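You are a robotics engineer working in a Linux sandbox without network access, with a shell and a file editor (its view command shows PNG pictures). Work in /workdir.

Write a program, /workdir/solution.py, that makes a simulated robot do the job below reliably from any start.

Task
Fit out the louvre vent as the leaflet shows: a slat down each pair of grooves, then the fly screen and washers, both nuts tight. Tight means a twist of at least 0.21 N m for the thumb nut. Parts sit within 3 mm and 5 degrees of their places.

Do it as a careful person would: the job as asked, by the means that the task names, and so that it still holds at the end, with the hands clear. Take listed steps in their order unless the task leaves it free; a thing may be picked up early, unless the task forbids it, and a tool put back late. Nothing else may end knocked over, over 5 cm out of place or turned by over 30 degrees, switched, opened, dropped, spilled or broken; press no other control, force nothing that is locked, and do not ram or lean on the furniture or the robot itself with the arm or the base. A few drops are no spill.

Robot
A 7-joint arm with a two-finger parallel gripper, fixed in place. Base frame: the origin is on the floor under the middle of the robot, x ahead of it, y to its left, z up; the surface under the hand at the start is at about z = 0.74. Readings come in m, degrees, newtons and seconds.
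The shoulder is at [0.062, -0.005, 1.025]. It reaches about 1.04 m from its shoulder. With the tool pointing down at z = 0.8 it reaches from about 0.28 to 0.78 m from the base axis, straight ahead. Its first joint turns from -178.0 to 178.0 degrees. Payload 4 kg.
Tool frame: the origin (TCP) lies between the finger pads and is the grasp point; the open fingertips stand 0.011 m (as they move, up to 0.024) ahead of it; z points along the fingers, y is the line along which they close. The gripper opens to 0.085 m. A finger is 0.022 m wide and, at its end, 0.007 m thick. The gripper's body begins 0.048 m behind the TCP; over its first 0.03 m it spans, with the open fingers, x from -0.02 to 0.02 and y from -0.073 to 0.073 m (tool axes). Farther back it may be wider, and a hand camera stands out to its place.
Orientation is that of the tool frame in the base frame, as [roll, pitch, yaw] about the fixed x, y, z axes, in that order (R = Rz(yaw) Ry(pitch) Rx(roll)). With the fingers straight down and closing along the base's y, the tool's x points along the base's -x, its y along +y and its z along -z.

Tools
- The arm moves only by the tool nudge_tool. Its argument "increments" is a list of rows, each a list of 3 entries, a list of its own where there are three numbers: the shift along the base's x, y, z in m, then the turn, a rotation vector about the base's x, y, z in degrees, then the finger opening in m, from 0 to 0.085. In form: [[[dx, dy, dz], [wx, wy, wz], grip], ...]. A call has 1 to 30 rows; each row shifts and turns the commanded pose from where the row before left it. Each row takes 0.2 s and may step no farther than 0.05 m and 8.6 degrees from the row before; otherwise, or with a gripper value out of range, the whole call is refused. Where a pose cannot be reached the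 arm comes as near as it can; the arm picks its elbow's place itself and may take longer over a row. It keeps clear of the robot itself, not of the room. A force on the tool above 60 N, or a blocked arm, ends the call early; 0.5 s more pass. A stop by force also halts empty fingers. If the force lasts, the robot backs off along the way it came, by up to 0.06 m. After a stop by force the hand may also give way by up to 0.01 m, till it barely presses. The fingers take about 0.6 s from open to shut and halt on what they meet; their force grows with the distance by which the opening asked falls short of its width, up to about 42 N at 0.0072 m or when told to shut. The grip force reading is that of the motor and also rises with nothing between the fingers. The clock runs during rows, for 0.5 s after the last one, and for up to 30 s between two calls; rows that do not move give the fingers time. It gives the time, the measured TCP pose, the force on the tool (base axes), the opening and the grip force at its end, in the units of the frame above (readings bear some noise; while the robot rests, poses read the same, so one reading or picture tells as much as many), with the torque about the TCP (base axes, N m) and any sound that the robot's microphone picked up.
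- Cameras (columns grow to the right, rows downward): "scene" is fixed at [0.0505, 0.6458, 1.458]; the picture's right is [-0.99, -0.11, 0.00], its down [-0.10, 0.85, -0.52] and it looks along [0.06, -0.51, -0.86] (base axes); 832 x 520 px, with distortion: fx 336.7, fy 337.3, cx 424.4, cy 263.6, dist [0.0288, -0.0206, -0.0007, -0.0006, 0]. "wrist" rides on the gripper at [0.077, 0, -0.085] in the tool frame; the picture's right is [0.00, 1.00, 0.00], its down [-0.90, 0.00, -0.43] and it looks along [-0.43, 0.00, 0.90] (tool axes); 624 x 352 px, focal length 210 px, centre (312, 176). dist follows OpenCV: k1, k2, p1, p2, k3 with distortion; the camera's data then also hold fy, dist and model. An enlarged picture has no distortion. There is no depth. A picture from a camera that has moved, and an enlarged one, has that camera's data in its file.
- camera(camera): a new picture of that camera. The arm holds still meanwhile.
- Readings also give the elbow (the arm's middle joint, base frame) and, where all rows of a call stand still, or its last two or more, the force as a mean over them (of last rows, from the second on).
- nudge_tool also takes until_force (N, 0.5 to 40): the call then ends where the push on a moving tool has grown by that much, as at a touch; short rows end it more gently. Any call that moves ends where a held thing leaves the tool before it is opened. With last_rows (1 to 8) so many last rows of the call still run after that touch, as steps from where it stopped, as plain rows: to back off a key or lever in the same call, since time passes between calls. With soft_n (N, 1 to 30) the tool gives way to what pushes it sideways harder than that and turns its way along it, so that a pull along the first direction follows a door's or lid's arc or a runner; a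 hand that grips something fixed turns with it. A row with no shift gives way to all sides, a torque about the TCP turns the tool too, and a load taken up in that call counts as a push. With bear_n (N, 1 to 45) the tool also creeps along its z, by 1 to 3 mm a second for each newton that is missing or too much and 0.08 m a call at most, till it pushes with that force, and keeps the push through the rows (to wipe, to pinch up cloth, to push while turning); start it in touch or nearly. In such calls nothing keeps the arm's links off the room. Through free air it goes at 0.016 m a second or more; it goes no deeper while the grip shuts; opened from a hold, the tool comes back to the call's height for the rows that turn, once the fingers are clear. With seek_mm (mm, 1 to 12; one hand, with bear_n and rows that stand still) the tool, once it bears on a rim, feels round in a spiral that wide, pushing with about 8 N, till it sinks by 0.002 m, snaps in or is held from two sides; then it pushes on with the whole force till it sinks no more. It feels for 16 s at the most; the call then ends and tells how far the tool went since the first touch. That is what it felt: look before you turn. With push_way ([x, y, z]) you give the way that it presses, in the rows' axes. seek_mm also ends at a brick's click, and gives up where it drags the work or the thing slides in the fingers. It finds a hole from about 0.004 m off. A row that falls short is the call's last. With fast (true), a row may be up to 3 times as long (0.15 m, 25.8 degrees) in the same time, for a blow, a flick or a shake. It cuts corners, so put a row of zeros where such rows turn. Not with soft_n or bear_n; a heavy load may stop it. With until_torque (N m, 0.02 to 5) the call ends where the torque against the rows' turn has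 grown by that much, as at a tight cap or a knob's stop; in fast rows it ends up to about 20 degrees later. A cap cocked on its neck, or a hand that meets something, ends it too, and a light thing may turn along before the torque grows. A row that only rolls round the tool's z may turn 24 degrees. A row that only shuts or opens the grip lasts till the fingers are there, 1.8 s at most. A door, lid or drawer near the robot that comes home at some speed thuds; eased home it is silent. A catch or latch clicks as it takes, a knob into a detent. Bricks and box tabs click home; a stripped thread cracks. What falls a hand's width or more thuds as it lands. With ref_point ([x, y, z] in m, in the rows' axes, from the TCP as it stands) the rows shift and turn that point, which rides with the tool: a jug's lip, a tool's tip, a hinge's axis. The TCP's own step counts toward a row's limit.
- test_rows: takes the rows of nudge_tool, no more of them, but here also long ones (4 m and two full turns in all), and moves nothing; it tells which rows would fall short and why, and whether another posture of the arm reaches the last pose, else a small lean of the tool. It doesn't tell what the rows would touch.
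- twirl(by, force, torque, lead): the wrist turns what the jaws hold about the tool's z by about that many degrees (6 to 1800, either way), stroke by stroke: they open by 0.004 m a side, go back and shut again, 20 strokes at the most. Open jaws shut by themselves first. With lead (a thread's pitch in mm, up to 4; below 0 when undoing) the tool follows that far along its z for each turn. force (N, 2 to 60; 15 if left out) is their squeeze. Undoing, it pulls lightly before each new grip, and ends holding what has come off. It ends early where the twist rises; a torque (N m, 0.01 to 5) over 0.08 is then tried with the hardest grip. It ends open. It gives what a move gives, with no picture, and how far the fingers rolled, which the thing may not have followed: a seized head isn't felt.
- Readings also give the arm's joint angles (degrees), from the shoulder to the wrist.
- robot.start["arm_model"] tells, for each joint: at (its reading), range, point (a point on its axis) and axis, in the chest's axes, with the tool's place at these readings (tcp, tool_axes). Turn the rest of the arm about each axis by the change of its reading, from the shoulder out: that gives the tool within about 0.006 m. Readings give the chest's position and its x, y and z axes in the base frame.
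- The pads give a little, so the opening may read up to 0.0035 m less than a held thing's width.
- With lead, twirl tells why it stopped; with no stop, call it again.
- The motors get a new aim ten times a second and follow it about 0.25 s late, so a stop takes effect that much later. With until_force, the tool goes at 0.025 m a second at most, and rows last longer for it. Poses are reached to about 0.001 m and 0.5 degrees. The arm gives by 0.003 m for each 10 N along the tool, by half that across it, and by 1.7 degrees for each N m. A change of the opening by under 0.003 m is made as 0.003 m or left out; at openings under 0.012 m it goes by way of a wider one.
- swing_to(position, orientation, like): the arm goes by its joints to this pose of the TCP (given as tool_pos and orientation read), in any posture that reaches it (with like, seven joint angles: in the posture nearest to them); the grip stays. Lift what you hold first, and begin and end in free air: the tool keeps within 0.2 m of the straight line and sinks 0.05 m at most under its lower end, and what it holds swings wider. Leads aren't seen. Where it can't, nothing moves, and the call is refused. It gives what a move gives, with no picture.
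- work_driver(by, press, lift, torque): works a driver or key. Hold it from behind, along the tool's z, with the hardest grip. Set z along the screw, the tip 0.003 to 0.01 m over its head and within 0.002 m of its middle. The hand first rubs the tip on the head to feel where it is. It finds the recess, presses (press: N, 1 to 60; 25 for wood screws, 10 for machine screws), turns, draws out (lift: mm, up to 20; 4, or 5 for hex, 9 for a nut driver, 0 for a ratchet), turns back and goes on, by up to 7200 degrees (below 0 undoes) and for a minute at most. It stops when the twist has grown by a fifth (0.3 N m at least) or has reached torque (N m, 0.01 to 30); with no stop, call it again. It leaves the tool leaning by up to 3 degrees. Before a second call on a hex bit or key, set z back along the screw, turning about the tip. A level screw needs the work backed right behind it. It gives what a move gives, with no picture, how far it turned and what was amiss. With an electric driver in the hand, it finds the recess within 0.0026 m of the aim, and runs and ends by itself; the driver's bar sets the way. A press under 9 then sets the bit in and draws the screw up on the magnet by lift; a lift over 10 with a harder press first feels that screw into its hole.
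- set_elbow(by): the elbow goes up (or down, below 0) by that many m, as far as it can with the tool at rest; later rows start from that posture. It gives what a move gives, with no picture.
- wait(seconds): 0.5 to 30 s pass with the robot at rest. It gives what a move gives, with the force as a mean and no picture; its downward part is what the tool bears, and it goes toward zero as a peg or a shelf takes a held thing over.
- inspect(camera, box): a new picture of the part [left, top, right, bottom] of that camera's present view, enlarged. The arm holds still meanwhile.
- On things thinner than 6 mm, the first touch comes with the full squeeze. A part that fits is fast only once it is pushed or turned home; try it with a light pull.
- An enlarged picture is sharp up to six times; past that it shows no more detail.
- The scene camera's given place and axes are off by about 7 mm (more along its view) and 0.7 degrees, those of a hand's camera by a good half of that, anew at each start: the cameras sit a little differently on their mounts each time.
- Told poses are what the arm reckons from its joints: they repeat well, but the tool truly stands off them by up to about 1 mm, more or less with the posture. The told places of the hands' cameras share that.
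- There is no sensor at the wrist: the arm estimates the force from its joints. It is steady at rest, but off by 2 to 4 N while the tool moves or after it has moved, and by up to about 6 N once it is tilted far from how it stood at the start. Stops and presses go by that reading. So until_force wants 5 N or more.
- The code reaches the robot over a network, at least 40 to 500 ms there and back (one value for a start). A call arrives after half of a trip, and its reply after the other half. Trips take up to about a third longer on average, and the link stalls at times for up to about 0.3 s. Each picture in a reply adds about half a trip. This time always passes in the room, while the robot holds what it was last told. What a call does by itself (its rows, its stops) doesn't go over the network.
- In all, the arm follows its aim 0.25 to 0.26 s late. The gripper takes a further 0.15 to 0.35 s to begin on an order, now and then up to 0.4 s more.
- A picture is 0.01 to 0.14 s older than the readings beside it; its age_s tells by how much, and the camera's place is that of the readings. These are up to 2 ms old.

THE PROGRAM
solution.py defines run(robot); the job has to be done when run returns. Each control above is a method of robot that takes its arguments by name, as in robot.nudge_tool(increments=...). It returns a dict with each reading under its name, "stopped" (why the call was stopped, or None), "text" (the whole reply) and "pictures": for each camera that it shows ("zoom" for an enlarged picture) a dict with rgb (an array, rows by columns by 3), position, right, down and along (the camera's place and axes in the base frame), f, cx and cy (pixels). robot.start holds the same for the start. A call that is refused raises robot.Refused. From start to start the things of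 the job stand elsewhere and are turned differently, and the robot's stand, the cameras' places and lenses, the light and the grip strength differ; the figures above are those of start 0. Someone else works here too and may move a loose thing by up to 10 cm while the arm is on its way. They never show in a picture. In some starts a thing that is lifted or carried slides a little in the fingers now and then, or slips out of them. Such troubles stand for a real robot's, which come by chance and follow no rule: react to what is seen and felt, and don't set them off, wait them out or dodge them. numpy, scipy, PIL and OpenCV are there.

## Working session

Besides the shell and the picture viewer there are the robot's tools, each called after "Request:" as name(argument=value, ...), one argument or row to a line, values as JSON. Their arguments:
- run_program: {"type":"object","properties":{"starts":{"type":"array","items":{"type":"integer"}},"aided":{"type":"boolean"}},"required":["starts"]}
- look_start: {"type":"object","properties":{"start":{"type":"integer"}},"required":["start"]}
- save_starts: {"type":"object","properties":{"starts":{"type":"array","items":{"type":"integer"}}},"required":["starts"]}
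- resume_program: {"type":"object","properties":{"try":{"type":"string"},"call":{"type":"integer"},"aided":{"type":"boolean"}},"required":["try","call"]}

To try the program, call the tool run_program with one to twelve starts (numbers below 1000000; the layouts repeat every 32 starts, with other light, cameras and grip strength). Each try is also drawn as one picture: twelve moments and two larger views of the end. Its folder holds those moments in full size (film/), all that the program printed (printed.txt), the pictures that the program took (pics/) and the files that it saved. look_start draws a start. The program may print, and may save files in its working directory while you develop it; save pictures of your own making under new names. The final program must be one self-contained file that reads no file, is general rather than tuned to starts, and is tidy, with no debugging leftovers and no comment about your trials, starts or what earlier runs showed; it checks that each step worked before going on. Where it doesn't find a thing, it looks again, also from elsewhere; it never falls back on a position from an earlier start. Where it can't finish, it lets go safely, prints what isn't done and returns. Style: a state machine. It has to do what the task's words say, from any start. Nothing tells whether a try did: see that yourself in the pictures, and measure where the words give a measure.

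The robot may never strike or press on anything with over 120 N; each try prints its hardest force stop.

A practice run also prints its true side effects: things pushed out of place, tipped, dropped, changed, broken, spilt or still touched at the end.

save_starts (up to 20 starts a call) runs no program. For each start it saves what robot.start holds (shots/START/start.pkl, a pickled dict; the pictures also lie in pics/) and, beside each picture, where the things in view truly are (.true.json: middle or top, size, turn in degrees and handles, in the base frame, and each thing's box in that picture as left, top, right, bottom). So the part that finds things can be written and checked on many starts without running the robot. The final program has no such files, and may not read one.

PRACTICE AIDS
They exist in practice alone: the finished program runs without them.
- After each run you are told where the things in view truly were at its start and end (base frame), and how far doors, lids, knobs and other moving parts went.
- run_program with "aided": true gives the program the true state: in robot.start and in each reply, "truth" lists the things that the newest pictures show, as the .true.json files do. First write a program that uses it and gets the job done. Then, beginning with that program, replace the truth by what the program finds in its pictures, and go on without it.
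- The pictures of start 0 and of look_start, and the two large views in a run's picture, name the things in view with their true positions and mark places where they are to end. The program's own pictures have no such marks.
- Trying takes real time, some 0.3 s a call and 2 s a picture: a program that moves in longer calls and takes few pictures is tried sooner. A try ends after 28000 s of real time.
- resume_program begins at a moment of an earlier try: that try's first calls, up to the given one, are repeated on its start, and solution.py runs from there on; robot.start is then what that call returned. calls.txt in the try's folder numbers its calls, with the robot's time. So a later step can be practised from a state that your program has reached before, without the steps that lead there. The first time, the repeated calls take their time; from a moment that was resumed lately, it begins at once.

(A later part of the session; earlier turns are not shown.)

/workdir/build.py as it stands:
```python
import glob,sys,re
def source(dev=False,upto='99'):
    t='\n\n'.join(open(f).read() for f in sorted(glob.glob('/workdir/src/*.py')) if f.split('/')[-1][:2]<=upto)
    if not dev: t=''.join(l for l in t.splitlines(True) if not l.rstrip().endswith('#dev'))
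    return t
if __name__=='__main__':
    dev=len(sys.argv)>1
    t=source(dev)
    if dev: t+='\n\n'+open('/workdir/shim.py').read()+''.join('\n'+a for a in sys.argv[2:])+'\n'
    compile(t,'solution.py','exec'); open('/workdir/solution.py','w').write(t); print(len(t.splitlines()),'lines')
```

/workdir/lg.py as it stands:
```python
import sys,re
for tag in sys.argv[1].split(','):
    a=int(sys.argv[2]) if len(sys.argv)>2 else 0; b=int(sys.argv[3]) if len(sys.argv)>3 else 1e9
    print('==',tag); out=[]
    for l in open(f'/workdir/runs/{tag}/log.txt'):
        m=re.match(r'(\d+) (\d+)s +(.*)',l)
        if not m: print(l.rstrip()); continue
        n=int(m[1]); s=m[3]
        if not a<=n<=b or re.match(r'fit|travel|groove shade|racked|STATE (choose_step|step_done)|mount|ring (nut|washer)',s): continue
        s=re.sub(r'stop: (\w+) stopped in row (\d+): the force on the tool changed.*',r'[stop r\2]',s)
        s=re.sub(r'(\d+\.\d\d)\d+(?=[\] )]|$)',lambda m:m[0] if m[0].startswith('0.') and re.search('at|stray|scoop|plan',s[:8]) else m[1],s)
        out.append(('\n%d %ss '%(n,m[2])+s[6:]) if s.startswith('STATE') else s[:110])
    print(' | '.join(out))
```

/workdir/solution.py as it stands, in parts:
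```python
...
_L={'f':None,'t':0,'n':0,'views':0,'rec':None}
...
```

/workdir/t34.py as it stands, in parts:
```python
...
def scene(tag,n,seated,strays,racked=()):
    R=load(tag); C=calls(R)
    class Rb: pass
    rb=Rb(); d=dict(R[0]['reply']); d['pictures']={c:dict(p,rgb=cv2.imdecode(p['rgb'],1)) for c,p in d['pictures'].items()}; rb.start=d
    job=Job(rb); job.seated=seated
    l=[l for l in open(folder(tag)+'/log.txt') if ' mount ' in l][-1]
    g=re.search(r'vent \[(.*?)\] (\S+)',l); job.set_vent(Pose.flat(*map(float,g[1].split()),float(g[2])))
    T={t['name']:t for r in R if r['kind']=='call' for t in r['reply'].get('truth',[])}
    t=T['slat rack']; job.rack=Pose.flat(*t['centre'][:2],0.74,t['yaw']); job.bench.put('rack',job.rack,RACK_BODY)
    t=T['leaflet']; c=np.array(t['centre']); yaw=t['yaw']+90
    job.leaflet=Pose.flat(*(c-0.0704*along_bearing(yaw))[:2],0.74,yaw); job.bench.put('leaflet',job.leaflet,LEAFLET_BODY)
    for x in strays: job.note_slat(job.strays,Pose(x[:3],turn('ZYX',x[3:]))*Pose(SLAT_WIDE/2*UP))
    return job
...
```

View /workdir/runs/024_start33/film.png

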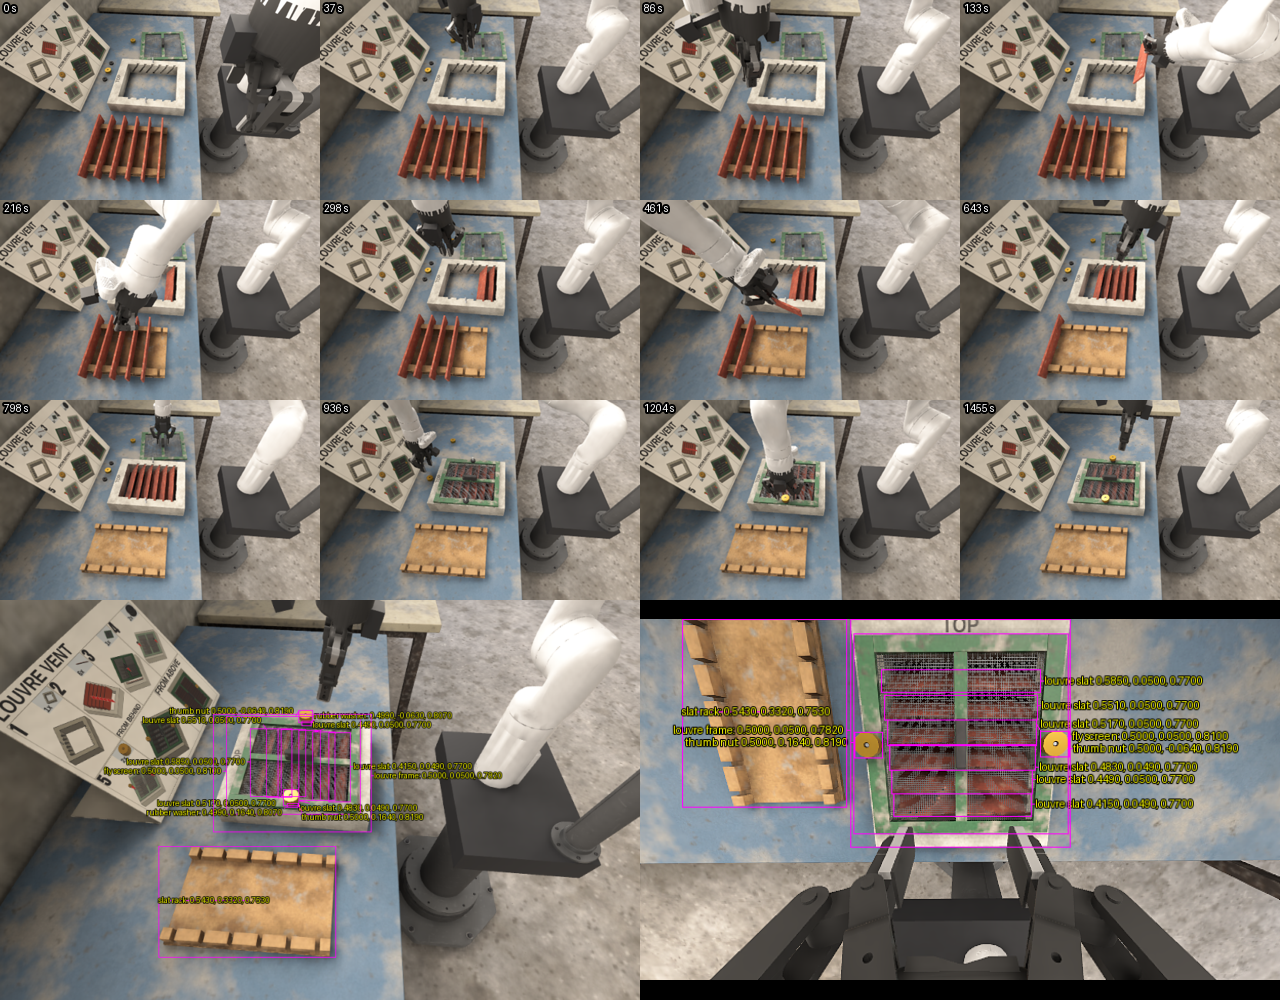

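```bash
cd /workdir; grep -H "DROP" runs/0{11,12,13,14,23,24}_*/log.txt | sed 's/runs\///; s/\/log.txt//' | cut -c1-150; python lg.py 024_start37 | grep -A8 "slipped" | cut -c1-330; cat t34.py
```

```text
014_start21:100 186s DROP at [0.4642 0.3805 0.8914] lifted [0.0005 0.0002 0.0795] carry_slat
014_start5:41 98s DROP at [0.4615 0.4035 0.9075] lifted [-0.0166 -0.0346 0.0953] carry_slat
014_start5:281 577s DROP at [0.6607 0.4196 0.8513] lifted [-0.0003 -0.0001 0.0392] carry_slat
014_start5:321 651s DROP at [0.6610 0.4190 0.8927] lifted [0.0003 0.0002 0.0805] carry_slat
023_start33:308 584s DROP at [0.6229 0.0514 0.9055] lifted [0.0100 -0.2831 0.0985] carry_slat
023_start37:310 525s DROP at [0.6610 0.3720 0.9084] lifted [0.0019 -0.0494 0.1012] carry_slat
023_start43:264 469s DROP at [0.3048 0.1553 0.8749] lifted [-0.0867 -0.2855 0.0681] carry_slat
024_start33:345 628s DROP at [0.6589 0.3350 0.8540] lifted [0.0001 0.0003 0.0547] carry_slat
024_start37:160 282s DROP at [0.4295 0.4441 0.8721] lifted [0.0000 -0.0004 0.0732] carry_slat
139 250s take_slat | stop: nudge_tool stopped in row 6: the held thing left the tool; the commanded pose is now the measured one | SETBACK the part slipped out of the fingers | DROP at [0.4295 0.4441 0.8721] lifted [0.0000 -0.0004 0.0732] carry_slat | 
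160 282s recover | 
162 284s find_vent | 
166 289s find_slats | slats 4 0 | 
179 322s choose_slat | plan 2 slat loose 2 (20 0.0000 0.0300 0 0.0360 28.07 110.92) | 
179 322s take_slat | 
192 345s carry_slat | slat shift 0.2769 | 
197 356s insert_slat | enter 0.00 0.00 at 5.76 rise -0.01 tip -0.73 [1.60 -0.30 -2.50] | enter 0.00 0.03 at 36.56 rise -0.02 tip -0.05 [1.60 -0.90 -3.00] | 
213 372s check_slat | height 2 -0.46 | 
from t14 import *
def scene(tag,n,seated,strays,racked=()):
    R=load(tag); C=calls(R)
    class Rb: pass
    rb=Rb(); d=dict(R[0]['reply']); d['pictures']={c:dict(p,rgb=cv2.imdecode(p['rgb'],1)) for c,p in d['pictures'].items()}; rb.start=d
    job=Job(rb); job.seated=seated
    l=[l for l in open(folder(tag)+'/log.txt') if ' mount ' in l][-1]
    g=re.search(r'vent \[(.*?)\] (\S+)',l); job.set_vent(Pose.flat(*map(float,g[1].split()),float(g[2])))
    T={t['name']:t for r in R if r['kind']=='call' for t in r['reply'].get('truth',[])}
    t=T['slat rack']; job.rack=Pose.flat(*t['centre'][:2],0.74,t['yaw']); job.bench.put('rack',job.rack,RACK_BODY)
    t=T['leaflet']; c=np.array(t['centre']); yaw=t['yaw']+90
    job.leaflet=Pose.flat(*(c-0.0704*along_bearing(yaw))[:2],0.74,yaw); job.bench.put('leaflet',job.leaflet,LEAFLET_BODY)
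    for x in strays: job.note_slat(job.strays,Pose(x[:3],turn('ZYX',x[3:]))*Pose(SLAT_WIDE/2*UP))
    return job
if __name__=='__main__':
    job=scene('023_start43',304,2,[[0.3138,0.1558,0.8221,89.5,0.25,0.19]]); arm=job.arm
    print(plan_slat(arm,job.vent,2,job.strays))
    slat=list(job.strays.values())[0]; pts=arm.bench.points()
    for lean in (20,30,40,50,60):
      for s in ways_round(slat):
        grip=slat_grip(lean,0,0.022)
        out=[]
        for cant in (0,8,-8,12,-12):
            seat,op=canted(cant,0.022); way=[s*seat*Pose(b*UP)*grip for b in (0,.015,.03,.06)]
            out.append((round(arm.kin.posture(way[0],way[-1],way[0].shifted(SLAT_LIFT*UP))[1]),round(arm.kin.posture(way[0])[1]),round(1e3*min(arm.bench.clearance(t,hand_boxes(op),pts) for t in way))))
        print(lean,round(s.yaw),out)
```

```bash
cd /workdir; cat > dropcfg.py <<'EOF'
_run1=run
def run(robot):
    import zlib
    rng=np.random.default_rng(zlib.crc32(np.asarray(robot.start['pictures']['wrist']['rgb']).tobytes())+_L.get('seed',0))
    _L['drop']={}
    for n in (int(rng.integers(1,4)),int(rng.integers(5,8))):
        kind=rng.random()
        if kind<0.4: d=[((rng.uniform(0,0.06),rng.uniform(-0.05,0.05),rng.uniform(0,0.03)),tuple(rng.uniform(-1,1,3)*(12,8,15)))]
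        elif kind<0.7: d=[((rng.uniform(0.06,0.17),rng.uniform(-0.05,0.05),rng.uniform(0.02,0.05)),tuple(rng.uniform(-1,1,3)*(20,10,25)))]
        else: d=[((0,0,0.04),(0,0,0)),((rng.uniform(-0.06,0.1),rng.uniform(-0.03,0.08),rng.uniform(0.11,0.13),0),tuple(rng.uniform(-1,1,3)*(25,8,20)))]
        _L['drop'][n]=d
    _L['stop_at']=6
    _run1(robot)
EOF
python build.py dev "$(cat dropcfg.py)" "TRIES=5"; tail -20 solution.py | head -3
```

```text
2018 lines
    if T.get(k.name):
        T[k.name]-=1; name,ring=job.next_ring(); job.rings[name]=(k,ring*Pose(-k.head*UP,turn('x',180))); job.setbacks=0
        return job.right_ring
```

Request:
run_program(
  starts=[44,45,46,47,48,49,50,51,52,53,54,55],
  aided=true,
)

```text
start 44: the program ran to its end; ended at 761 s after 331 calls; force stops 0; side effects: louvre leaflet is still touched; picture: runs/025_start44/film.png
truly, at the start (base frame, m): louvre slat middle [0.338, 0.468, 0.775], turned -87.0 degrees; louvre slat middle [0.383, 0.47, 0.775], turned -87.0 degrees; louvre slat middle [0.429, 0.473, 0.775], turned -87.0 degrees; louvre slat middle [0.475, 0.476, 0.775], turned -87.0 degrees; louvre slat middle [0.521, 0.478, 0.775], turned -87.0 degrees; louvre slat middle [0.567, 0.481, 0.775], turned -87.0 degrees; fly screen middle [0.419, -0.096, 0.755], turned -2.0 degrees; rubber washer middle [0.632, 0.075, 0.744], turned -122.0 degrees; rubber washer middle [0.503, -0.278, 0.744], turned 88.0 degrees; thumb nut middle [0.702, -0.074, 0.748], turned 38.0 degrees; thumb nut middle [0.642, 0.184, 0.748], turned -76.0 degrees; louvre frame middle [0.45, 0.2, 0.782], turned -90.0 degrees; leaflet middle [0.817, 0.173, 0.873], turned -90.0 degrees
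truly, at the end (base frame, m): louvre slat middle [0.401, 0.48, 0.787], turned -87.0 degrees; louvre slat middle [0.382, 0.47, 0.775], turned -87.0 degrees; louvre slat middle [0.429, 0.473, 0.775], turned -87.0 degrees; louvre slat middle [0.475, 0.476, 0.775], turned -87.0 degrees; louvre slat middle [0.521, 0.478, 0.775], turned -87.0 degrees; louvre slat middle [0.567, 0.481, 0.775], turned -87.0 degrees; fly screen middle [0.419, -0.096, 0.755], turned -2.0 degrees; rubber washer middle [0.632, 0.075, 0.744], turned -122.0 degrees; rubber washer middle [0.503, -0.278, 0.744], turned 88.0 degrees; thumb nut middle [0.702, -0.074, 0.748], turned 38.0 degrees; thumb nut middle [0.642, 0.184, 0.748], turned -76.0 degrees; leaflet middle [0.873, 0.173, 0.883], turned -90.0 degrees
setback: slipped (test)
setback: the fingers did not close on the slat
setback: a move was cut short
setback: a move was cut short
setback: a move was cut short
setback: a move was cut short
not done: slat 1, slat 2, slat 3, slat 4, slat 5, slat 6, fly screen, left washer, left nut, tightening the left nut, right washer, right nut, tightening the right nut

start 45: the program ran to its end; ended at 1102 s after 502 calls; force stops 0; side effects: none; picture: runs/025_start45/film.png
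truly, at the start (base frame, m): louvre slat middle [0.313, 0.432, 0.775], turned -66.0 degrees; louvre slat middle [0.355, 0.45, 0.775], turned -66.0 degrees; louvre slat middle [0.397, 0.468, 0.775], turned -66.0 degrees; louvre slat middle [0.439, 0.487, 0.775], turned -66.0 degrees; louvre slat middle [0.481, 0.505, 0.775], turned -66.0 degrees; louvre slat middle [0.524, 0.523, 0.775], turned -66.0 degrees; fly screen middle [0.406, -0.255, 0.755], turned -69.0 degrees; rubber washer middle [0.634, 0.197, 0.744], turned 175.0 degrees; rubber washer middle [0.604, -0.168, 0.744], turned 160.0 degrees; thumb nut middle [0.628, -0.288, 0.748], turned 117.0 degrees; thumb nut middle [0.616, -0.1, 0.748], turned 42.0 degrees; louvre frame middle [0.45, 0.15, 0.782], turned -90.0 degrees; leaflet middle [0.8, 0.096, 0.873], turned -95.0 degrees
truly, at the end (base frame, m): louvre slat middle [0.365, 0.15, 0.77], turned 90.0 degrees; louvre slat middle [0.399, 0.15, 0.77], turned 90.0 degrees; louvre slat middle [0.433, 0.15, 0.77], turned -90.0 degrees; louvre slat middle [0.467, 0.15, 0.77], turned 90.0 degrees; louvre slat middle [0.501, 0.151, 0.77], turned 90.0 degrees; louvre slat middle [0.535, 0.151, 0.77], turned 90.0 degrees; fly screen middle [0.406, -0.255, 0.755], turned -69.0 degrees; rubber washer middle [0.634, 0.197, 0.744], turned 175.0 degrees; louvre frame middle [0.45, 0.15, 0.782], turned -90.0 degrees; leaflet middle [0.8, 0.096, 0.873], turned -95.0 degrees; slat rack middle [0.418, 0.477, 0.753], turned -66.0 degrees
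setback: slipped (test)
setback: slipped (test)

start 46: the program ran to its end; ended at 698 s after 326 calls; force stops 0; side effects: none; picture: runs/025_start46/film.png
truly, at the start (base frame, m): louvre slat middle [0.401, 0.33, 0.775], turned -82.0 degrees; louvre slat middle [0.447, 0.337, 0.775], turned -82.0 degrees; louvre slat middle [0.492, 0.343, 0.775], turned -82.0 degrees; louvre slat middle [0.538, 0.349, 0.775], turned -82.0 degrees; louvre slat middle [0.584, 0.356, 0.775], turned -82.0 degrees; louvre slat middle [0.629, 0.362, 0.775], turned -82.0 degrees; fly screen middle [0.546, -0.313, 0.755], turned 103.0 degrees; rubber washer middle [0.762, 0.115, 0.744], turned -72.0 degrees; rubber washer middle [0.769, -0.236, 0.744], turned 154.0 degrees; thumb nut middle [0.784, -0.303, 0.748], turned -165.0 degrees; thumb nut middle [0.778, -0.088, 0.748], turned -113.0 degrees; louvre frame middle [0.55, 0.05, 0.782], turned -90.0 degrees
truly, at the end (base frame, m): louvre slat middle [0.465, 0.05, 0.77], turned 90.0 degrees; louvre slat middle [0.499, 0.05, 0.77], turned 90.0 degrees; louvre slat middle [0.563, 0.232, 0.784], turned -29.0 degrees; louvre slat middle [0.533, 0.05, 0.77], turned 90.0 degrees; louvre slat middle [0.584, 0.356, 0.775], turned -82.0 degrees; louvre slat middle [0.63, 0.362, 0.775], turned -82.0 degrees; fly screen middle [0.546, -0.313, 0.755], turned 103.0 degrees; rubber washer middle [0.762, 0.115, 0.744], turned -72.0 degrees; rubber washer middle [0.769, -0.236, 0.744], turned 154.0 degrees; thumb nut middle [0.784, -0.303, 0.748], turned -165.0 degrees; thumb nut middle [0.778, -0.088, 0.748], turned -113.0 degrees; slat rack middle [0.516, 0.346, 0.753], turned -82.0 degrees; louvre frame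 middle [0.55, 0.05, 0.782], turned -90.0 degrees
setback: slipped (test)
setback: the fingers did not close on the slat
setback: no place to look from
setback: no place to look from
setback: no place to look from
setback: no place to look from
setback: no place to look from
not done: slat 4, slat 5, slat 6, fly screen, left washer, left nut, tightening the left nut, right washer, right nut, tightening the right nut

start 47: the program ran to its end; ended at 886 s after 449 calls; force stops 0; side effects: none; picture: runs/025_start47/film.png
truly, at the start (base frame, m): louvre slat middle [0.434, 0.501, 0.775], turned -94.0 degrees; louvre slat middle [0.48, 0.498, 0.775], turned -94.0 degrees; louvre slat middle [0.526, 0.495, 0.775], turned -94.0 degrees; louvre slat middle [0.572, 0.492, 0.775], turned -94.0 degrees; louvre slat middle [0.617, 0.488, 0.775], turned -94.0 degrees; louvre slat middle [0.663, 0.485, 0.775], turned -94.0 degrees; fly screen middle [0.467, -0.124, 0.755], turned 99.0 degrees; rubber washer middle [0.65, -0.226, 0.744], turned -30.0 degrees; rubber washer middle [0.682, 0.271, 0.744], turned -37.0 degrees; thumb nut middle [0.687, 0.121, 0.748], turned 6.0 degrees; thumb nut middle [0.671, -0.112, 0.748], turned -119.0 degrees; louvre frame middle [0.5, 0.2, 0.782], turned -90.0 degrees; slat rack middle [0.549, 0.493, 0.753], turned -94.0 degrees
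truly, at the end (base frame, m): louvre slat middle [0.415, 0.2, 0.77], turned 90.0 degrees; louvre slat middle [0.449, 0.201, 0.77], turned 90.0 degrees; louvre slat middle [0.483, 0.201, 0.77], turned 90.0 degrees; louvre slat middle [0.517, 0.201, 0.77], turned 90.0 degrees; louvre slat middle [0.551, 0.201, 0.77], turned -90.0 degrees; louvre slat middle [0.585, 0.2, 0.77], turned 90.0 degrees; fly screen middle [0.467, -0.124, 0.755], turned 99.0 degrees; rubber washer middle [0.65, -0.226, 0.744], turned -30.0 degrees; rubber washer middle [0.682, 0.271, 0.744], turned -37.0 degrees; thumb nut middle [0.687, 0.121, 0.748], turned 6.0 degrees; thumb nut middle [0.671, -0.112, 0.748], turned -119.0 degrees; louvre frame middle [0.5, 0.2, 0.782], turned -90.0 degrees; slat rack middle [0.549, 0.493, 0.753], turned -94.0 degrees; leaflet middle [0.846, 0.18, 0.873], turned -89.0 degrees
setback: slipped (test)
setback: slipped (test)

start 48: the program ran to its end; ended at 999 s after 458 calls; force stops 0; side effects: none; picture: runs/025_start48/film.png
truly, at the start (base frame, m): louvre slat middle [0.409, 0.399, 0.775], turned -77.0 degrees; louvre slat middle [0.454, 0.409, 0.775], turned -77.0 degrees; louvre slat middle [0.499, 0.419, 0.775], turned -77.0 degrees; louvre slat middle [0.544, 0.429, 0.775], turned -77.0 degrees; louvre slat middle [0.589, 0.439, 0.775], turned -77.0 degrees; louvre slat middle [0.634, 0.449, 0.775], turned -77.0 degrees; fly screen middle [0.437, -0.193, 0.755], turned -88.0 degrees; rubber washer middle [0.673, -0.067, 0.744], turned 108.0 degrees; rubber washer middle [0.669, -0.167, 0.744], turned -10.0 degrees; thumb nut middle [0.617, -0.307, 0.748], turned -136.0 degrees; thumb nut middle [0.712,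 -0.226, 0.748], turned 117.0 degrees; louvre frame middle [0.5, 0.1, 0.782], turned -90.0 degrees; leaflet middle [0.852, 0.116, 0.873], turned -94.0 degrees
truly, at the end (base frame, m): louvre slat middle [0.415, 0.1, 0.77], turned 90.0 degrees; louvre slat middle [0.449, 0.1, 0.77], turned -90.0 degrees; louvre slat middle [0.483, 0.1, 0.77], turned 90.0 degrees; louvre slat middle [0.517, 0.1, 0.77], turned 90.0 degrees; louvre slat middle [0.551, 0.1, 0.77], turned 90.0 degrees; louvre slat middle [0.585, 0.099, 0.77], turned -90.0 degrees; fly screen middle [0.437, -0.193, 0.755], turned -88.0 degrees; rubber washer middle [0.673, -0.067, 0.744], turned 108.0 degrees; thumb nut middle [0.617, -0.307, 0.748], turned -136.0 degrees; louvre frame middle [0.5, 0.1, 0.782], turned -90.0 degrees; leaflet middle [0.852, 0.116, 0.873], turned -94.0 degrees; slat rack middle [0.519, 0.426, 0.753], turned -77.0 degrees
setback: slipped (test)
setback: slipped (test)

start 49: the program ran to its end; ended at 1298 s after 563 calls; force stops 0; side effects: none; picture: runs/025_start49/film.png
truly, at the start (base frame, m): louvre slat middle [0.374, 0.392, 0.775], turned -66.0 degrees; louvre slat middle [0.416, 0.41, 0.775], turned -66.0 degrees; louvre slat middle [0.459, 0.429, 0.775], turned -66.0 degrees; louvre slat middle [0.501, 0.447, 0.775], turned -66.0 degrees; louvre slat middle [0.543, 0.465, 0.775], turned -66.0 degrees; louvre slat middle [0.585, 0.484, 0.775], turned -66.0 degrees; fly screen middle [0.416, -0.21, 0.755], turned -102.0 degrees; rubber washer middle [0.634, -0.127, 0.744], turned -19.0 degrees; rubber washer middle [0.636, 0.248, 0.744], turned -128.0 degrees; thumb nut middle [0.574, -0.021, 0.748], turned -121.0 degrees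; thumb nut middle [0.628, -0.287, 0.748], turned -102.0 degrees; louvre frame middle [0.45, 0.15, 0.782], turned -90.0 degrees; slat rack middle [0.48, 0.438, 0.753], turned -66.0 degrees
truly, at the end (base frame, m): louvre slat middle [0.365, 0.15, 0.77], turned 90.0 degrees; louvre slat middle [0.399, 0.149, 0.77], turned -90.0 degrees; louvre slat middle [0.433, 0.151, 0.77], turned 90.0 degrees; louvre slat middle [0.467, 0.15, 0.77], turned 90.0 degrees; louvre slat middle [0.501, 0.15, 0.77], turned 90.0 degrees; louvre slat middle [0.627, 0.514, 0.743], turned -68.0 degrees; fly screen middle [0.416, -0.21, 0.755], turned -102.0 degrees; rubber washer middle [0.634, -0.127, 0.744], turned -19.0 degrees; rubber washer middle [0.636, 0.248, 0.744], turned -128.0 degrees; thumb nut middle [0.574, -0.021, 0.748], turned -121.0 degrees; thumb nut middle [0.628, -0.287, 0.748], turned -102.0 degrees; slat rack middle [0.48, 0.438, 0.753], turned -67.0 degrees; leaflet middle [0.79, 0.183, 0.873], turned -87.0 degrees; louvre frame middle [0.45, 0.15, 0.782], turned -90.0 degrees
setback: slipped (test)
setback: slipped (test)
setback: no slat can be brought to its grooves
setback: no slat can be brought to its grooves
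setback: no slat can be brought to its grooves
setback: no slat can be brought to its grooves
setback: no slat can be brought to its grooves
not done: slat 6, fly screen, left washer, left nut, tightening the left nut, right washer, right nut, tightening the right nut

start 50: the program ran to its end; ended at 992 s after 482 calls; force stops 0; side effects: none; picture: runs/025_start50/film.png
truly, at the start (base frame, m): louvre slat middle [0.279, 0.328, 0.775], turned -90.0 degrees; louvre slat middle [0.325, 0.328, 0.775], turned -90.0 degrees; louvre slat middle [0.371, 0.328, 0.775], turned -90.0 degrees; louvre slat middle [0.417, 0.328, 0.775], turned -90.0 degrees; louvre slat middle [0.463, 0.328, 0.775], turned -90.0 degrees; louvre slat middle [0.509, 0.328, 0.775], turned -90.0 degrees; fly screen middle [0.4, -0.288, 0.755], turned 172.0 degrees; rubber washer middle [0.7, -0.169, 0.744], turned 20.0 degrees; rubber washer middle [0.648, -0.057, 0.744], turned 163.0 degrees; thumb nut middle [0.584, -0.114, 0.748], turned -80.0 degrees; thumb nut middle [0.647, -0.149, 0.748], turned -176.0 degrees; louvre frame middle [0.45, 0.05, 0.782], turned -90.0 degrees; slat rack middle [0.394, 0.328, 0.753], turned -90.0 degrees; leaflet middle [0.792, 0.08, 0.873], turned -92.0 degrees
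truly, at the end (base frame, m): louvre slat middle [0.501, 0.051, 0.77], turned 90.0 degrees; louvre slat middle [0.467, 0.05, 0.77], turned 90.0 degrees; louvre slat middle [0.433, 0.05, 0.77], turned 90.0 degrees; louvre slat middle [0.399, 0.051, 0.77], turned 90.0 degrees; louvre slat middle [0.365, 0.051, 0.77], turned 90.0 degrees; louvre slat middle [0.535, 0.05, 0.77], turned -90.0 degrees; fly screen middle [0.4, -0.288, 0.755], turned 172.0 degrees; rubber washer middle [0.7, -0.169, 0.744], turned 20.0 degrees; rubber washer middle [0.648, -0.057, 0.744], turned 163.0 degrees; thumb nut middle [0.584, -0.114, 0.748], turned -80.0 degrees; thumb nut middle [0.647, -0.149, 0.748], turned -176.0 degrees; louvre frame middle [0.45, 0.05, 0.782], turned -90.0 degrees; leaflet middle [0.792, 0.08, 0.873], turned -92.0 degrees; slat rack middle [0.387, 0.327, 0.753], turned -91.0 degrees
setback: slipped (test)
setback: slipped (test)

start 51: the program ran to its end; ended at 1392 s after 640 calls; force stops 0; side effects: none; picture: runs/025_start51/film.png
truly, at the start (base frame, m): louvre slat middle [0.379, 0.419, 0.775], turned -106.0 degrees; louvre slat middle [0.423, 0.406, 0.775], turned -106.0 degrees; louvre slat middle [0.467, 0.393, 0.775], turned -106.0 degrees; louvre slat middle [0.511, 0.38, 0.775], turned -106.0 degrees; louvre slat middle [0.555, 0.367, 0.775], turned -106.0 degrees; louvre slat middle [0.599, 0.354, 0.775], turned -106.0 degrees; fly screen middle [0.459, -0.215, 0.755], turned -177.0 degrees; rubber washer middle [0.646, 0.142, 0.744], turned -83.0 degrees; rubber washer middle [0.633, -0.21, 0.744], turned -6.0 degrees; thumb nut middle [0.731, -0.186, 0.748], turned 2.0 degrees; thumb nut middle [0.763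, -0.293, 0.748], turned 130.0 degrees
truly, at the end (base frame, m): louvre slat middle [0.365, 0.101, 0.77], turned 90.0 degrees; louvre slat middle [0.399, 0.1, 0.77], turned 90.0 degrees; louvre slat middle [0.433, 0.099, 0.77], turned 90.0 degrees; louvre slat middle [0.467, 0.1, 0.77], turned 90.0 degrees; louvre slat middle [0.501, 0.1, 0.77], turned -90.0 degrees; louvre slat middle [0.535, 0.099, 0.77], turned 90.0 degrees; fly screen middle [0.459, -0.215, 0.755], turned -177.0 degrees; rubber washer middle [0.646, 0.142, 0.744], turned -83.0 degrees; rubber washer middle [0.633, -0.21, 0.744], turned -6.0 degrees; thumb nut middle [0.731, -0.186, 0.748], turned 2.0 degrees; louvre frame middle [0.45, 0.1, 0.782], turned -90.0 degrees; leaflet middle [0.778, 0.166, 0.873], turned -89.0 degrees; slat rack middle [0.489, 0.387, 0.753], turned -106.0 degrees
setback: slipped (test)
setback: slipped (test)

start 52: the program ran to its end; ended at 882 s after 461 calls; force stops 0; side effects: none; picture: runs/025_start52/film.png
truly, at the start (base frame, m): louvre slat middle [0.413, 0.459, 0.775], turned -93.0 degrees; louvre slat middle [0.459, 0.457, 0.775], turned -93.0 degrees; louvre slat middle [0.505, 0.455, 0.775], turned -93.0 degrees; louvre slat middle [0.551, 0.453, 0.775], turned -93.0 degrees; louvre slat middle [0.596, 0.451, 0.775], turned -93.0 degrees; louvre slat middle [0.642, 0.449, 0.775], turned -93.0 degrees; fly screen middle [0.506, -0.241, 0.755], turned 1.0 degrees; rubber washer middle [0.572, -0.017, 0.744], turned 85.0 degrees; rubber washer middle [0.72, -0.094, 0.744], turned -6.0 degrees; thumb nut middle [0.762, -0.319, 0.748], turned 136.0 degrees; thumb nut middle [0.669, -0.091, 0.748], turned 89.0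 degrees; louvre frame middle [0.55, 0.15, 0.782], turned -90.0 degrees; slat rack middle [0.528, 0.454, 0.753], turned -93.0 degrees; leaflet middle [0.86, 0.203, 0.873], turned -91.0 degrees
truly, at the end (base frame, m): louvre slat middle [0.533, 0.15, 0.77], turned 90.0 degrees; louvre slat middle [0.465, 0.149, 0.77], turned -90.0 degrees; louvre slat middle [0.499, 0.151, 0.77], turned 90.0 degrees; louvre slat middle [0.567, 0.15, 0.77], turned -90.0 degrees; louvre slat middle [0.601, 0.15, 0.77], turned 90.0 degrees; louvre slat middle [0.635, 0.15, 0.77], turned 90.0 degrees; fly screen middle [0.506, -0.241, 0.755], turned 1.0 degrees; rubber washer middle [0.572, -0.017, 0.744], turned 85.0 degrees; rubber washer middle [0.72, -0.094, 0.744], turned -6.0 degrees; thumb nut middle [0.762, -0.319, 0.748], turned 136.0 degrees; thumb nut middle [0.669, -0.091, 0.748], turned 89.0 degrees; louvre frame middle [0.55, 0.15, 0.782], turned -90.0 degrees; leaflet middle [0.86, 0.203, 0.873], turned -91.0 degrees; slat rack middle [0.531, 0.455, 0.753], turned -92.0 degrees
setback: slipped (test)
setback: slipped (test)

start 53: the program ran to its end; ended at 1098 s after 488 calls; force stops 0; side effects: none; picture: runs/025_start53/film.png
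truly, at the start (base frame, m): louvre slat middle [0.373, 0.389, 0.775], turned -96.0 degrees; louvre slat middle [0.419, 0.384, 0.775], turned -96.0 degrees; louvre slat middle [0.464, 0.379, 0.775], turned -96.0 degrees; louvre slat middle [0.51, 0.374, 0.775], turned -96.0 degrees; louvre slat middle [0.556, 0.369, 0.775], turned -96.0 degrees; louvre slat middle [0.602, 0.365, 0.775], turned -96.0 degrees; fly screen middle [0.457, -0.26, 0.755], turned -169.0 degrees; rubber washer middle [0.76, -0.265, 0.744], turned 134.0 degrees; rubber washer middle [0.735, -0.372, 0.744], turned 21.0 degrees; thumb nut middle [0.659, -0.201, 0.748], turned 73.0 degrees; thumb nut middle [0.622, -0.082, 0.748], turned 7.0 degrees; louvre frame middle [0.5, 0.1, 0.782], turned -90.0 degrees; leaflet middle [0.846, 0.017, 0.873], turned -90.0 degrees
truly, at the end (base frame, m): louvre slat middle [0.415, 0.099, 0.77], turned -90.0 degrees; louvre slat middle [0.449, 0.099, 0.77], turned 90.0 degrees; louvre slat middle [0.483, 0.1, 0.77], turned 90.0 degrees; louvre slat middle [0.517, 0.099, 0.77], turned -90.0 degrees; louvre slat middle [0.551, 0.1, 0.77], turned 90.0 degrees; louvre slat middle [0.585, 0.1, 0.77], turned 90.0 degrees; fly screen middle [0.457, -0.26, 0.755], turned -169.0 degrees; louvre frame middle [0.5, 0.1, 0.782], turned -90.0 degrees; slat rack middle [0.487, 0.377, 0.753], turned -96.0 degrees; leaflet middle [0.846, 0.017, 0.873], turned -90.0 degrees
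setback: slipped (test)
setback: slipped (test)

start 54: the program ran to its end; ended at 1068 s after 570 calls; force stops 0; side effects: none; picture: runs/025_start54/film.png
truly, at the start (base frame, m): louvre slat middle [0.37, 0.486, 0.775], turned -101.0 degrees; louvre slat middle [0.415, 0.477, 0.775], turned -101.0 degrees; louvre slat middle [0.461, 0.468, 0.775], turned -101.0 degrees; louvre slat middle [0.506, 0.46, 0.775], turned -101.0 degrees; louvre slat middle [0.551, 0.451, 0.775], turned -101.0 degrees; louvre slat middle [0.596, 0.442, 0.775], turned -101.0 degrees; fly screen middle [0.448, -0.182, 0.755], turned 2.0 degrees; rubber washer middle [0.683, 0.177, 0.744], turned -119.0 degrees; rubber washer middle [0.612, -0.057, 0.744], turned -29.0 degrees; thumb nut middle [0.638, -0.216, 0.748], turned -3.0 degrees; thumb nut middle [0.618, -0.344, 0.748], turned 150.0 degrees; louvre frame middle [0.5, 0.15, 0.782], turned -90.0 degrees; slat rack middle [0.483, 0.464, 0.753], turned -101.0 degrees
truly, at the end (base frame, m): louvre slat middle [0.415, 0.15, 0.77], turned -90.0 degrees; louvre slat middle [0.449, 0.15, 0.77], turned 90.0 degrees; louvre slat middle [0.551, 0.15, 0.77], turned 90.0 degrees; louvre slat middle [0.517, 0.151, 0.77], turned 90.0 degrees; louvre slat middle [0.483, 0.15, 0.77], turned 90.0 degrees; louvre slat middle [0.585, 0.15, 0.77], turned 90.0 degrees; fly screen middle [0.448, -0.182, 0.755], turned 2.0 degrees; rubber washer middle [0.683, 0.177, 0.744], turned -119.0 degrees; rubber washer middle [0.612, -0.057, 0.744], turned -29.0 degrees; thumb nut middle [0.638, -0.216, 0.748], turned -3.0 degrees; thumb nut middle [0.618, -0.344, 0.748], turned 150.0 degrees; louvre frame middle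 [0.5, 0.15, 0.782], turned -90.0 degrees; leaflet middle [0.831, 0.212, 0.873], turned -89.0 degrees; slat rack middle [0.478, 0.464, 0.753], turned -100.0 degrees
setback: slipped (test)
setback: slipped (test)

start 55: the program ran to its end; ended at 946 s after 477 calls; force stops 0; side effects: none; picture: runs/025_start55/film.png
truly, at the start (base frame, m): louvre slat middle [0.314, 0.425, 0.775], turned -104.0 degrees; louvre slat middle [0.359, 0.414, 0.775], turned -104.0 degrees; louvre slat middle [0.403, 0.403, 0.775], turned -104.0 degrees; louvre slat middle [0.448, 0.392, 0.775], turned -104.0 degrees; louvre slat middle [0.493, 0.381, 0.775], turned -104.0 degrees; louvre slat middle [0.537, 0.371, 0.775], turned -104.0 degrees; fly screen middle [0.395, -0.184, 0.755], turned -90.0 degrees; rubber washer middle [0.586, -0.272, 0.744], turned 115.0 degrees; rubber washer middle [0.645, 0.123, 0.744], turned 115.0 degrees; thumb nut middle [0.649, -0.271, 0.748], turned -1.0 degrees; thumb nut middle [0.713, -0.252, 0.748], turned -163.0 degrees; louvre frame middle [0.45, 0.1, 0.782], turned -90.0 degrees; slat rack middle [0.426, 0.398, 0.753], turned -104.0 degrees
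truly, at the end (base frame, m): louvre slat middle [0.365, 0.1, 0.77], turned 90.0 degrees; louvre slat middle [0.399, 0.099, 0.77], turned 90.0 degrees; louvre slat middle [0.433, 0.1, 0.77], turned 90.0 degrees; louvre slat middle [0.467, 0.1, 0.77], turned -90.0 degrees; louvre slat middle [0.501, 0.101, 0.77], turned 90.0 degrees; louvre slat middle [0.535, 0.1, 0.77], turned 90.0 degrees; fly screen middle [0.395, -0.184, 0.755], turned -90.0 degrees; rubber washer middle [0.645, 0.123, 0.744], turned 115.0 degrees; thumb nut middle [0.713, -0.252, 0.748], turned -163.0 degrees; louvre frame middle [0.45, 0.1, 0.782], turned -90.0 degrees; leaflet middle [0.8, 0.107, 0.873], turned -87.0 degrees; slat rack middle [0.425, 0.398, 0.753], turned -104.0 degrees
setback: slipped (test)
setback: slipped (test)
```

```bash
cd /workdir; python lg.py 025_start44 | cut -c1-400; grep -n "travel\|stop\|REFUSED\|swing" runs/025_start44/log.txt | tail -32 | cut -c1-220
```

```text
== 025_start44

0 0s survey | 
7 19s calibrate | seat [0.0747 0.0362 0.1171] | 
30 62s find_slats | slats 6 0 | 
47 104s choose_slat | plan 0 slat loose 0 (20 0.0000 0.0160 0 0.0260 26.12 81.11) | 
47 104s take_slat | SETBACK slipped (test) | DROP at [0.3862 0.4700 0.8934] lifted [0.0496 0.0016 0.0809] carry_slat | 
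63 132s recover | 
65 134s find_vent | 
69 140s find_slats | red at [0.3921 0.4756 0.7697] 0.7780 | stray [0.3925 0.4758 0.7834 93.12 -0.0170 -43.79] -18027.01 0.9319 0.0449 | red at [0.3771 0.5956 0.7697] 0.0035 | red at [0.3948 0.3817 0.7697] 0.0223 | red at [0.2005 -0.3982 0.7697] 0.0000 | red at [0.3488 0.3521 0.7697] 0.0000 | red at [0.3995 0.0522 0.7697] 0.0000 | slats 4 1 | 
111 248s choose_slat | plan 0 slat loose 4 (20 0.0000 0.0160 0 0.0260 21.58 51.15) | 
111 248s take_stray | scoop 0.0160 [1.70 -2.60 12.50] | scoop 0.0160 [1.80 -2.40 12.40] | SETBACK the fingers did not close on the slat | 
124 276s recover | 
127 280s find_vent | 
133 293s find_slats | red at [0.3921 0.4806 0.7697] 0.8048 | stray [0.3994 0.4777 0.7835 93.11 -0.2027 -76.47] -20791.89 0.7796 0.0203 | red at [0.3821 0.5956 0.7697] 0.0089 | red at [0.3903 0.3717 0.7697] 0.0171 | red at [0.2010 -0.3982 0.7697] 0.0000 | red at [0.3494 0.3521 0.7697] 0.0000 | red at [0.9750 0.1772 0.7697] 0.8092 | SETBACK a move was cut short | 
177 403s recover | 
181 409s find_vent | 
186 417s find_slats | red at [0.3921 0.4806 0.7697] 0.7997 | stray [0.3991 0.4791 0.7831 -86.81 1.01 74.06] -20947.10 0.7932 0.0197 | red at [0.3771 0.6006 0.7697] 0.0043 | red at [0.3899 0.3716 0.7697] 0.0193 | red at [0.2006 -0.3983 0.7697] 0.0000 | red at [0.3489 0.3521 0.7697] 0.0000 | red at [0.9996 0.1772 0.7697] 0.8649 | SETBACK a move was cut short | 
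229 525s recover | stop: nudge_tool stopped in row 3: the held thing left the tool; the commanded pose is now the measured one | 
231 527s find_vent | 
235 534s find_slats | red at [0.3921 0.4806 0.7697] 0.8023 | stray [0.3994 0.4788 0.7825 93.45 -1.25 103.85] -20804.95 0.7831 0.0189 | red at [0.3771 0.6006 0.7697] 0.0065 | red at [0.3903 0.3716 0.7697] 0.0197 | red at [0.2011 -0.3982 0.7697] 0.0000 | red at [0.3492 0.3521 0.7697] 0.0000 | red at [1.00 0.1822 0.7697] 0.8839 | SETBACK a move was cut short | 
280 641s recover | stop: nudge_tool stopped in row 3: the held thing left the tool; the commanded pose is now the measured one | 
282 643s find_vent | 
286 649s find_slats | red at [0.3921 0.4806 0.7697] 0.7964 | stray [0.3995 0.4793 0.7838 93.41 0.0890 -77.41] -20974.86 0.7787 0.0189 | red at [0.3721 0.6006 0.7697] 0.0056 | red at [0.3899 0.3718 0.7697] 0.0207 | red at [0.2006 -0.3981 0.7697] 0.0000 | red at [0.3489 0.3522 0.7697] 0.0000 | red at [0.9996 0.1823 0.7697] 0.8898 | SETBACK a move was cut short | 
329 758s give_up | stop: nudge_tool stopped in row 3: the held thing left the tool; the commanded pose is now the measured one | END real 849.96 cpu 123.64
194:222 513s travel [0.4436 -0.0856 1.12] q [-13 2 0 92 0 74 0] legs 1 off 2
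196:224 518s travel [0.5384 0.5297 1.08] q [48 35 0 61 0 53 0] legs 1 off 1
198:226 520s travel [0.6003 0.2975 1.10] q [29 27 0 65 0 67 0] legs 1 off 0
202:230 526s   stop: nudge_tool stopped in row 3: the held thing left the tool; the commanded pose is now the measured one
204:233 534s travel [0.3916 0.2015 1.06] q [37 5 0 101 8 65 -39] legs 2 off 4
211:237 542s travel [0.3034 0.5435 1.01] q [87 48 10 50 28 92 -105] legs 2 off 1
212:240 549s travel [0.4504 0.4735 1.07] q [50 47 0 30 0 103 0] legs 2 off 1
213:243 555s travel [0.3553 0.3582 1.02] q [50 3 0 118 0 25 0] legs 2 off 2
214:247 563s travel [0.5470 0.3425 1.01] q [14 48 -10 50 -28 92 105] legs 3 off 1
234:254 583s travel [0.2620 0.5271 0.9278] q [87 47 0 69 35 79 -119] legs 6 off 1
235:258 592s travel [0.3835 0.4681 0.9791] q [55 39 0 63 0 79 0] legs 3 off 2
236:261 598s travel [0.3184 0.3740 0.9348] q [7 20 -60 129 75 21 -73] legs 2 off 3
237:267 611s travel [0.4815 0.3753 0.9278] q [23 47 0 69 -35 79 119] legs 5 off 2
240:271 627s travel [0.3985 0.1749 1.12] q [27 1 0 94 0 74 0] legs 3 off 1
242:273 630s travel [0.4441 -0.0856 1.12] q [-13 3 0 92 0 74 0] legs 1 off 2
244:275 634s travel [0.5387 0.5298 1.08] q [48 35 0 61 0 53 0] legs 1 off 2
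246:277 636s travel [0.6007 0.2976 1.10] q [29 27 0 65 0 67 0] legs 1 off 0
250:281 642s   stop: nudge_tool stopped in row 3: the held thing left the tool; the commanded pose is now the measured one
252:284 649s travel [0.3920 0.2015 1.06] q [37 5 0 101 7 65 -39] legs 2 off 4
259:288 657s travel [0.3034 0.5435 1.01] q [87 48 10 50 28 92 -105] legs 2 off 0
260:291 665s travel [0.4504 0.4735 1.07] q [50 47 0 30 0 103 0] legs 2 off 3
261:294 671s travel [0.3553 0.3582 1.02] q [50 3 0 118 0 25 0] legs 2 off 2
262:298 679s travel [0.5470 0.3425 1.01] q [14 48 -10 50 -28 92 105] legs 3 off 1
280:305 699s travel [0.2620 0.5271 0.9278] q [87 47 0 69 35 79 -119] legs 6 off 2
281:308 707s travel [0.3835 0.4681 0.9791] q [55 39 0 63 0 79 0] legs 2 off 2
282:311 713s travel [0.3184 0.3740 0.9348] q [7 20 -60 129 75 21 -73] legs 2 off 3
283:316 726s travel [0.4815 0.3753 0.9278] q [23 47 0 69 -35 79 119] legs 4 off 2
286:320 744s travel [0.3981 0.1749 1.12] q [27 1 0 94 0 74 0] legs 3 off 3
288:322 747s travel [0.4436 -0.0855 1.12] q [-13 2 0 92 0 74 0] legs 1 off 4
290:324 751s travel [0.5384 0.5298 1.08] q [48 35 0 61 0 53 0] legs 1 off 0
292:326 753s travel [0.6003 0.2976 1.10] q [29 27 0 65 0 67 0] legs 1 off 0
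296:330 760s   stop: nudge_tool stopped in row 3: the held thing left the tool; the commanded pose is now the measured one
```

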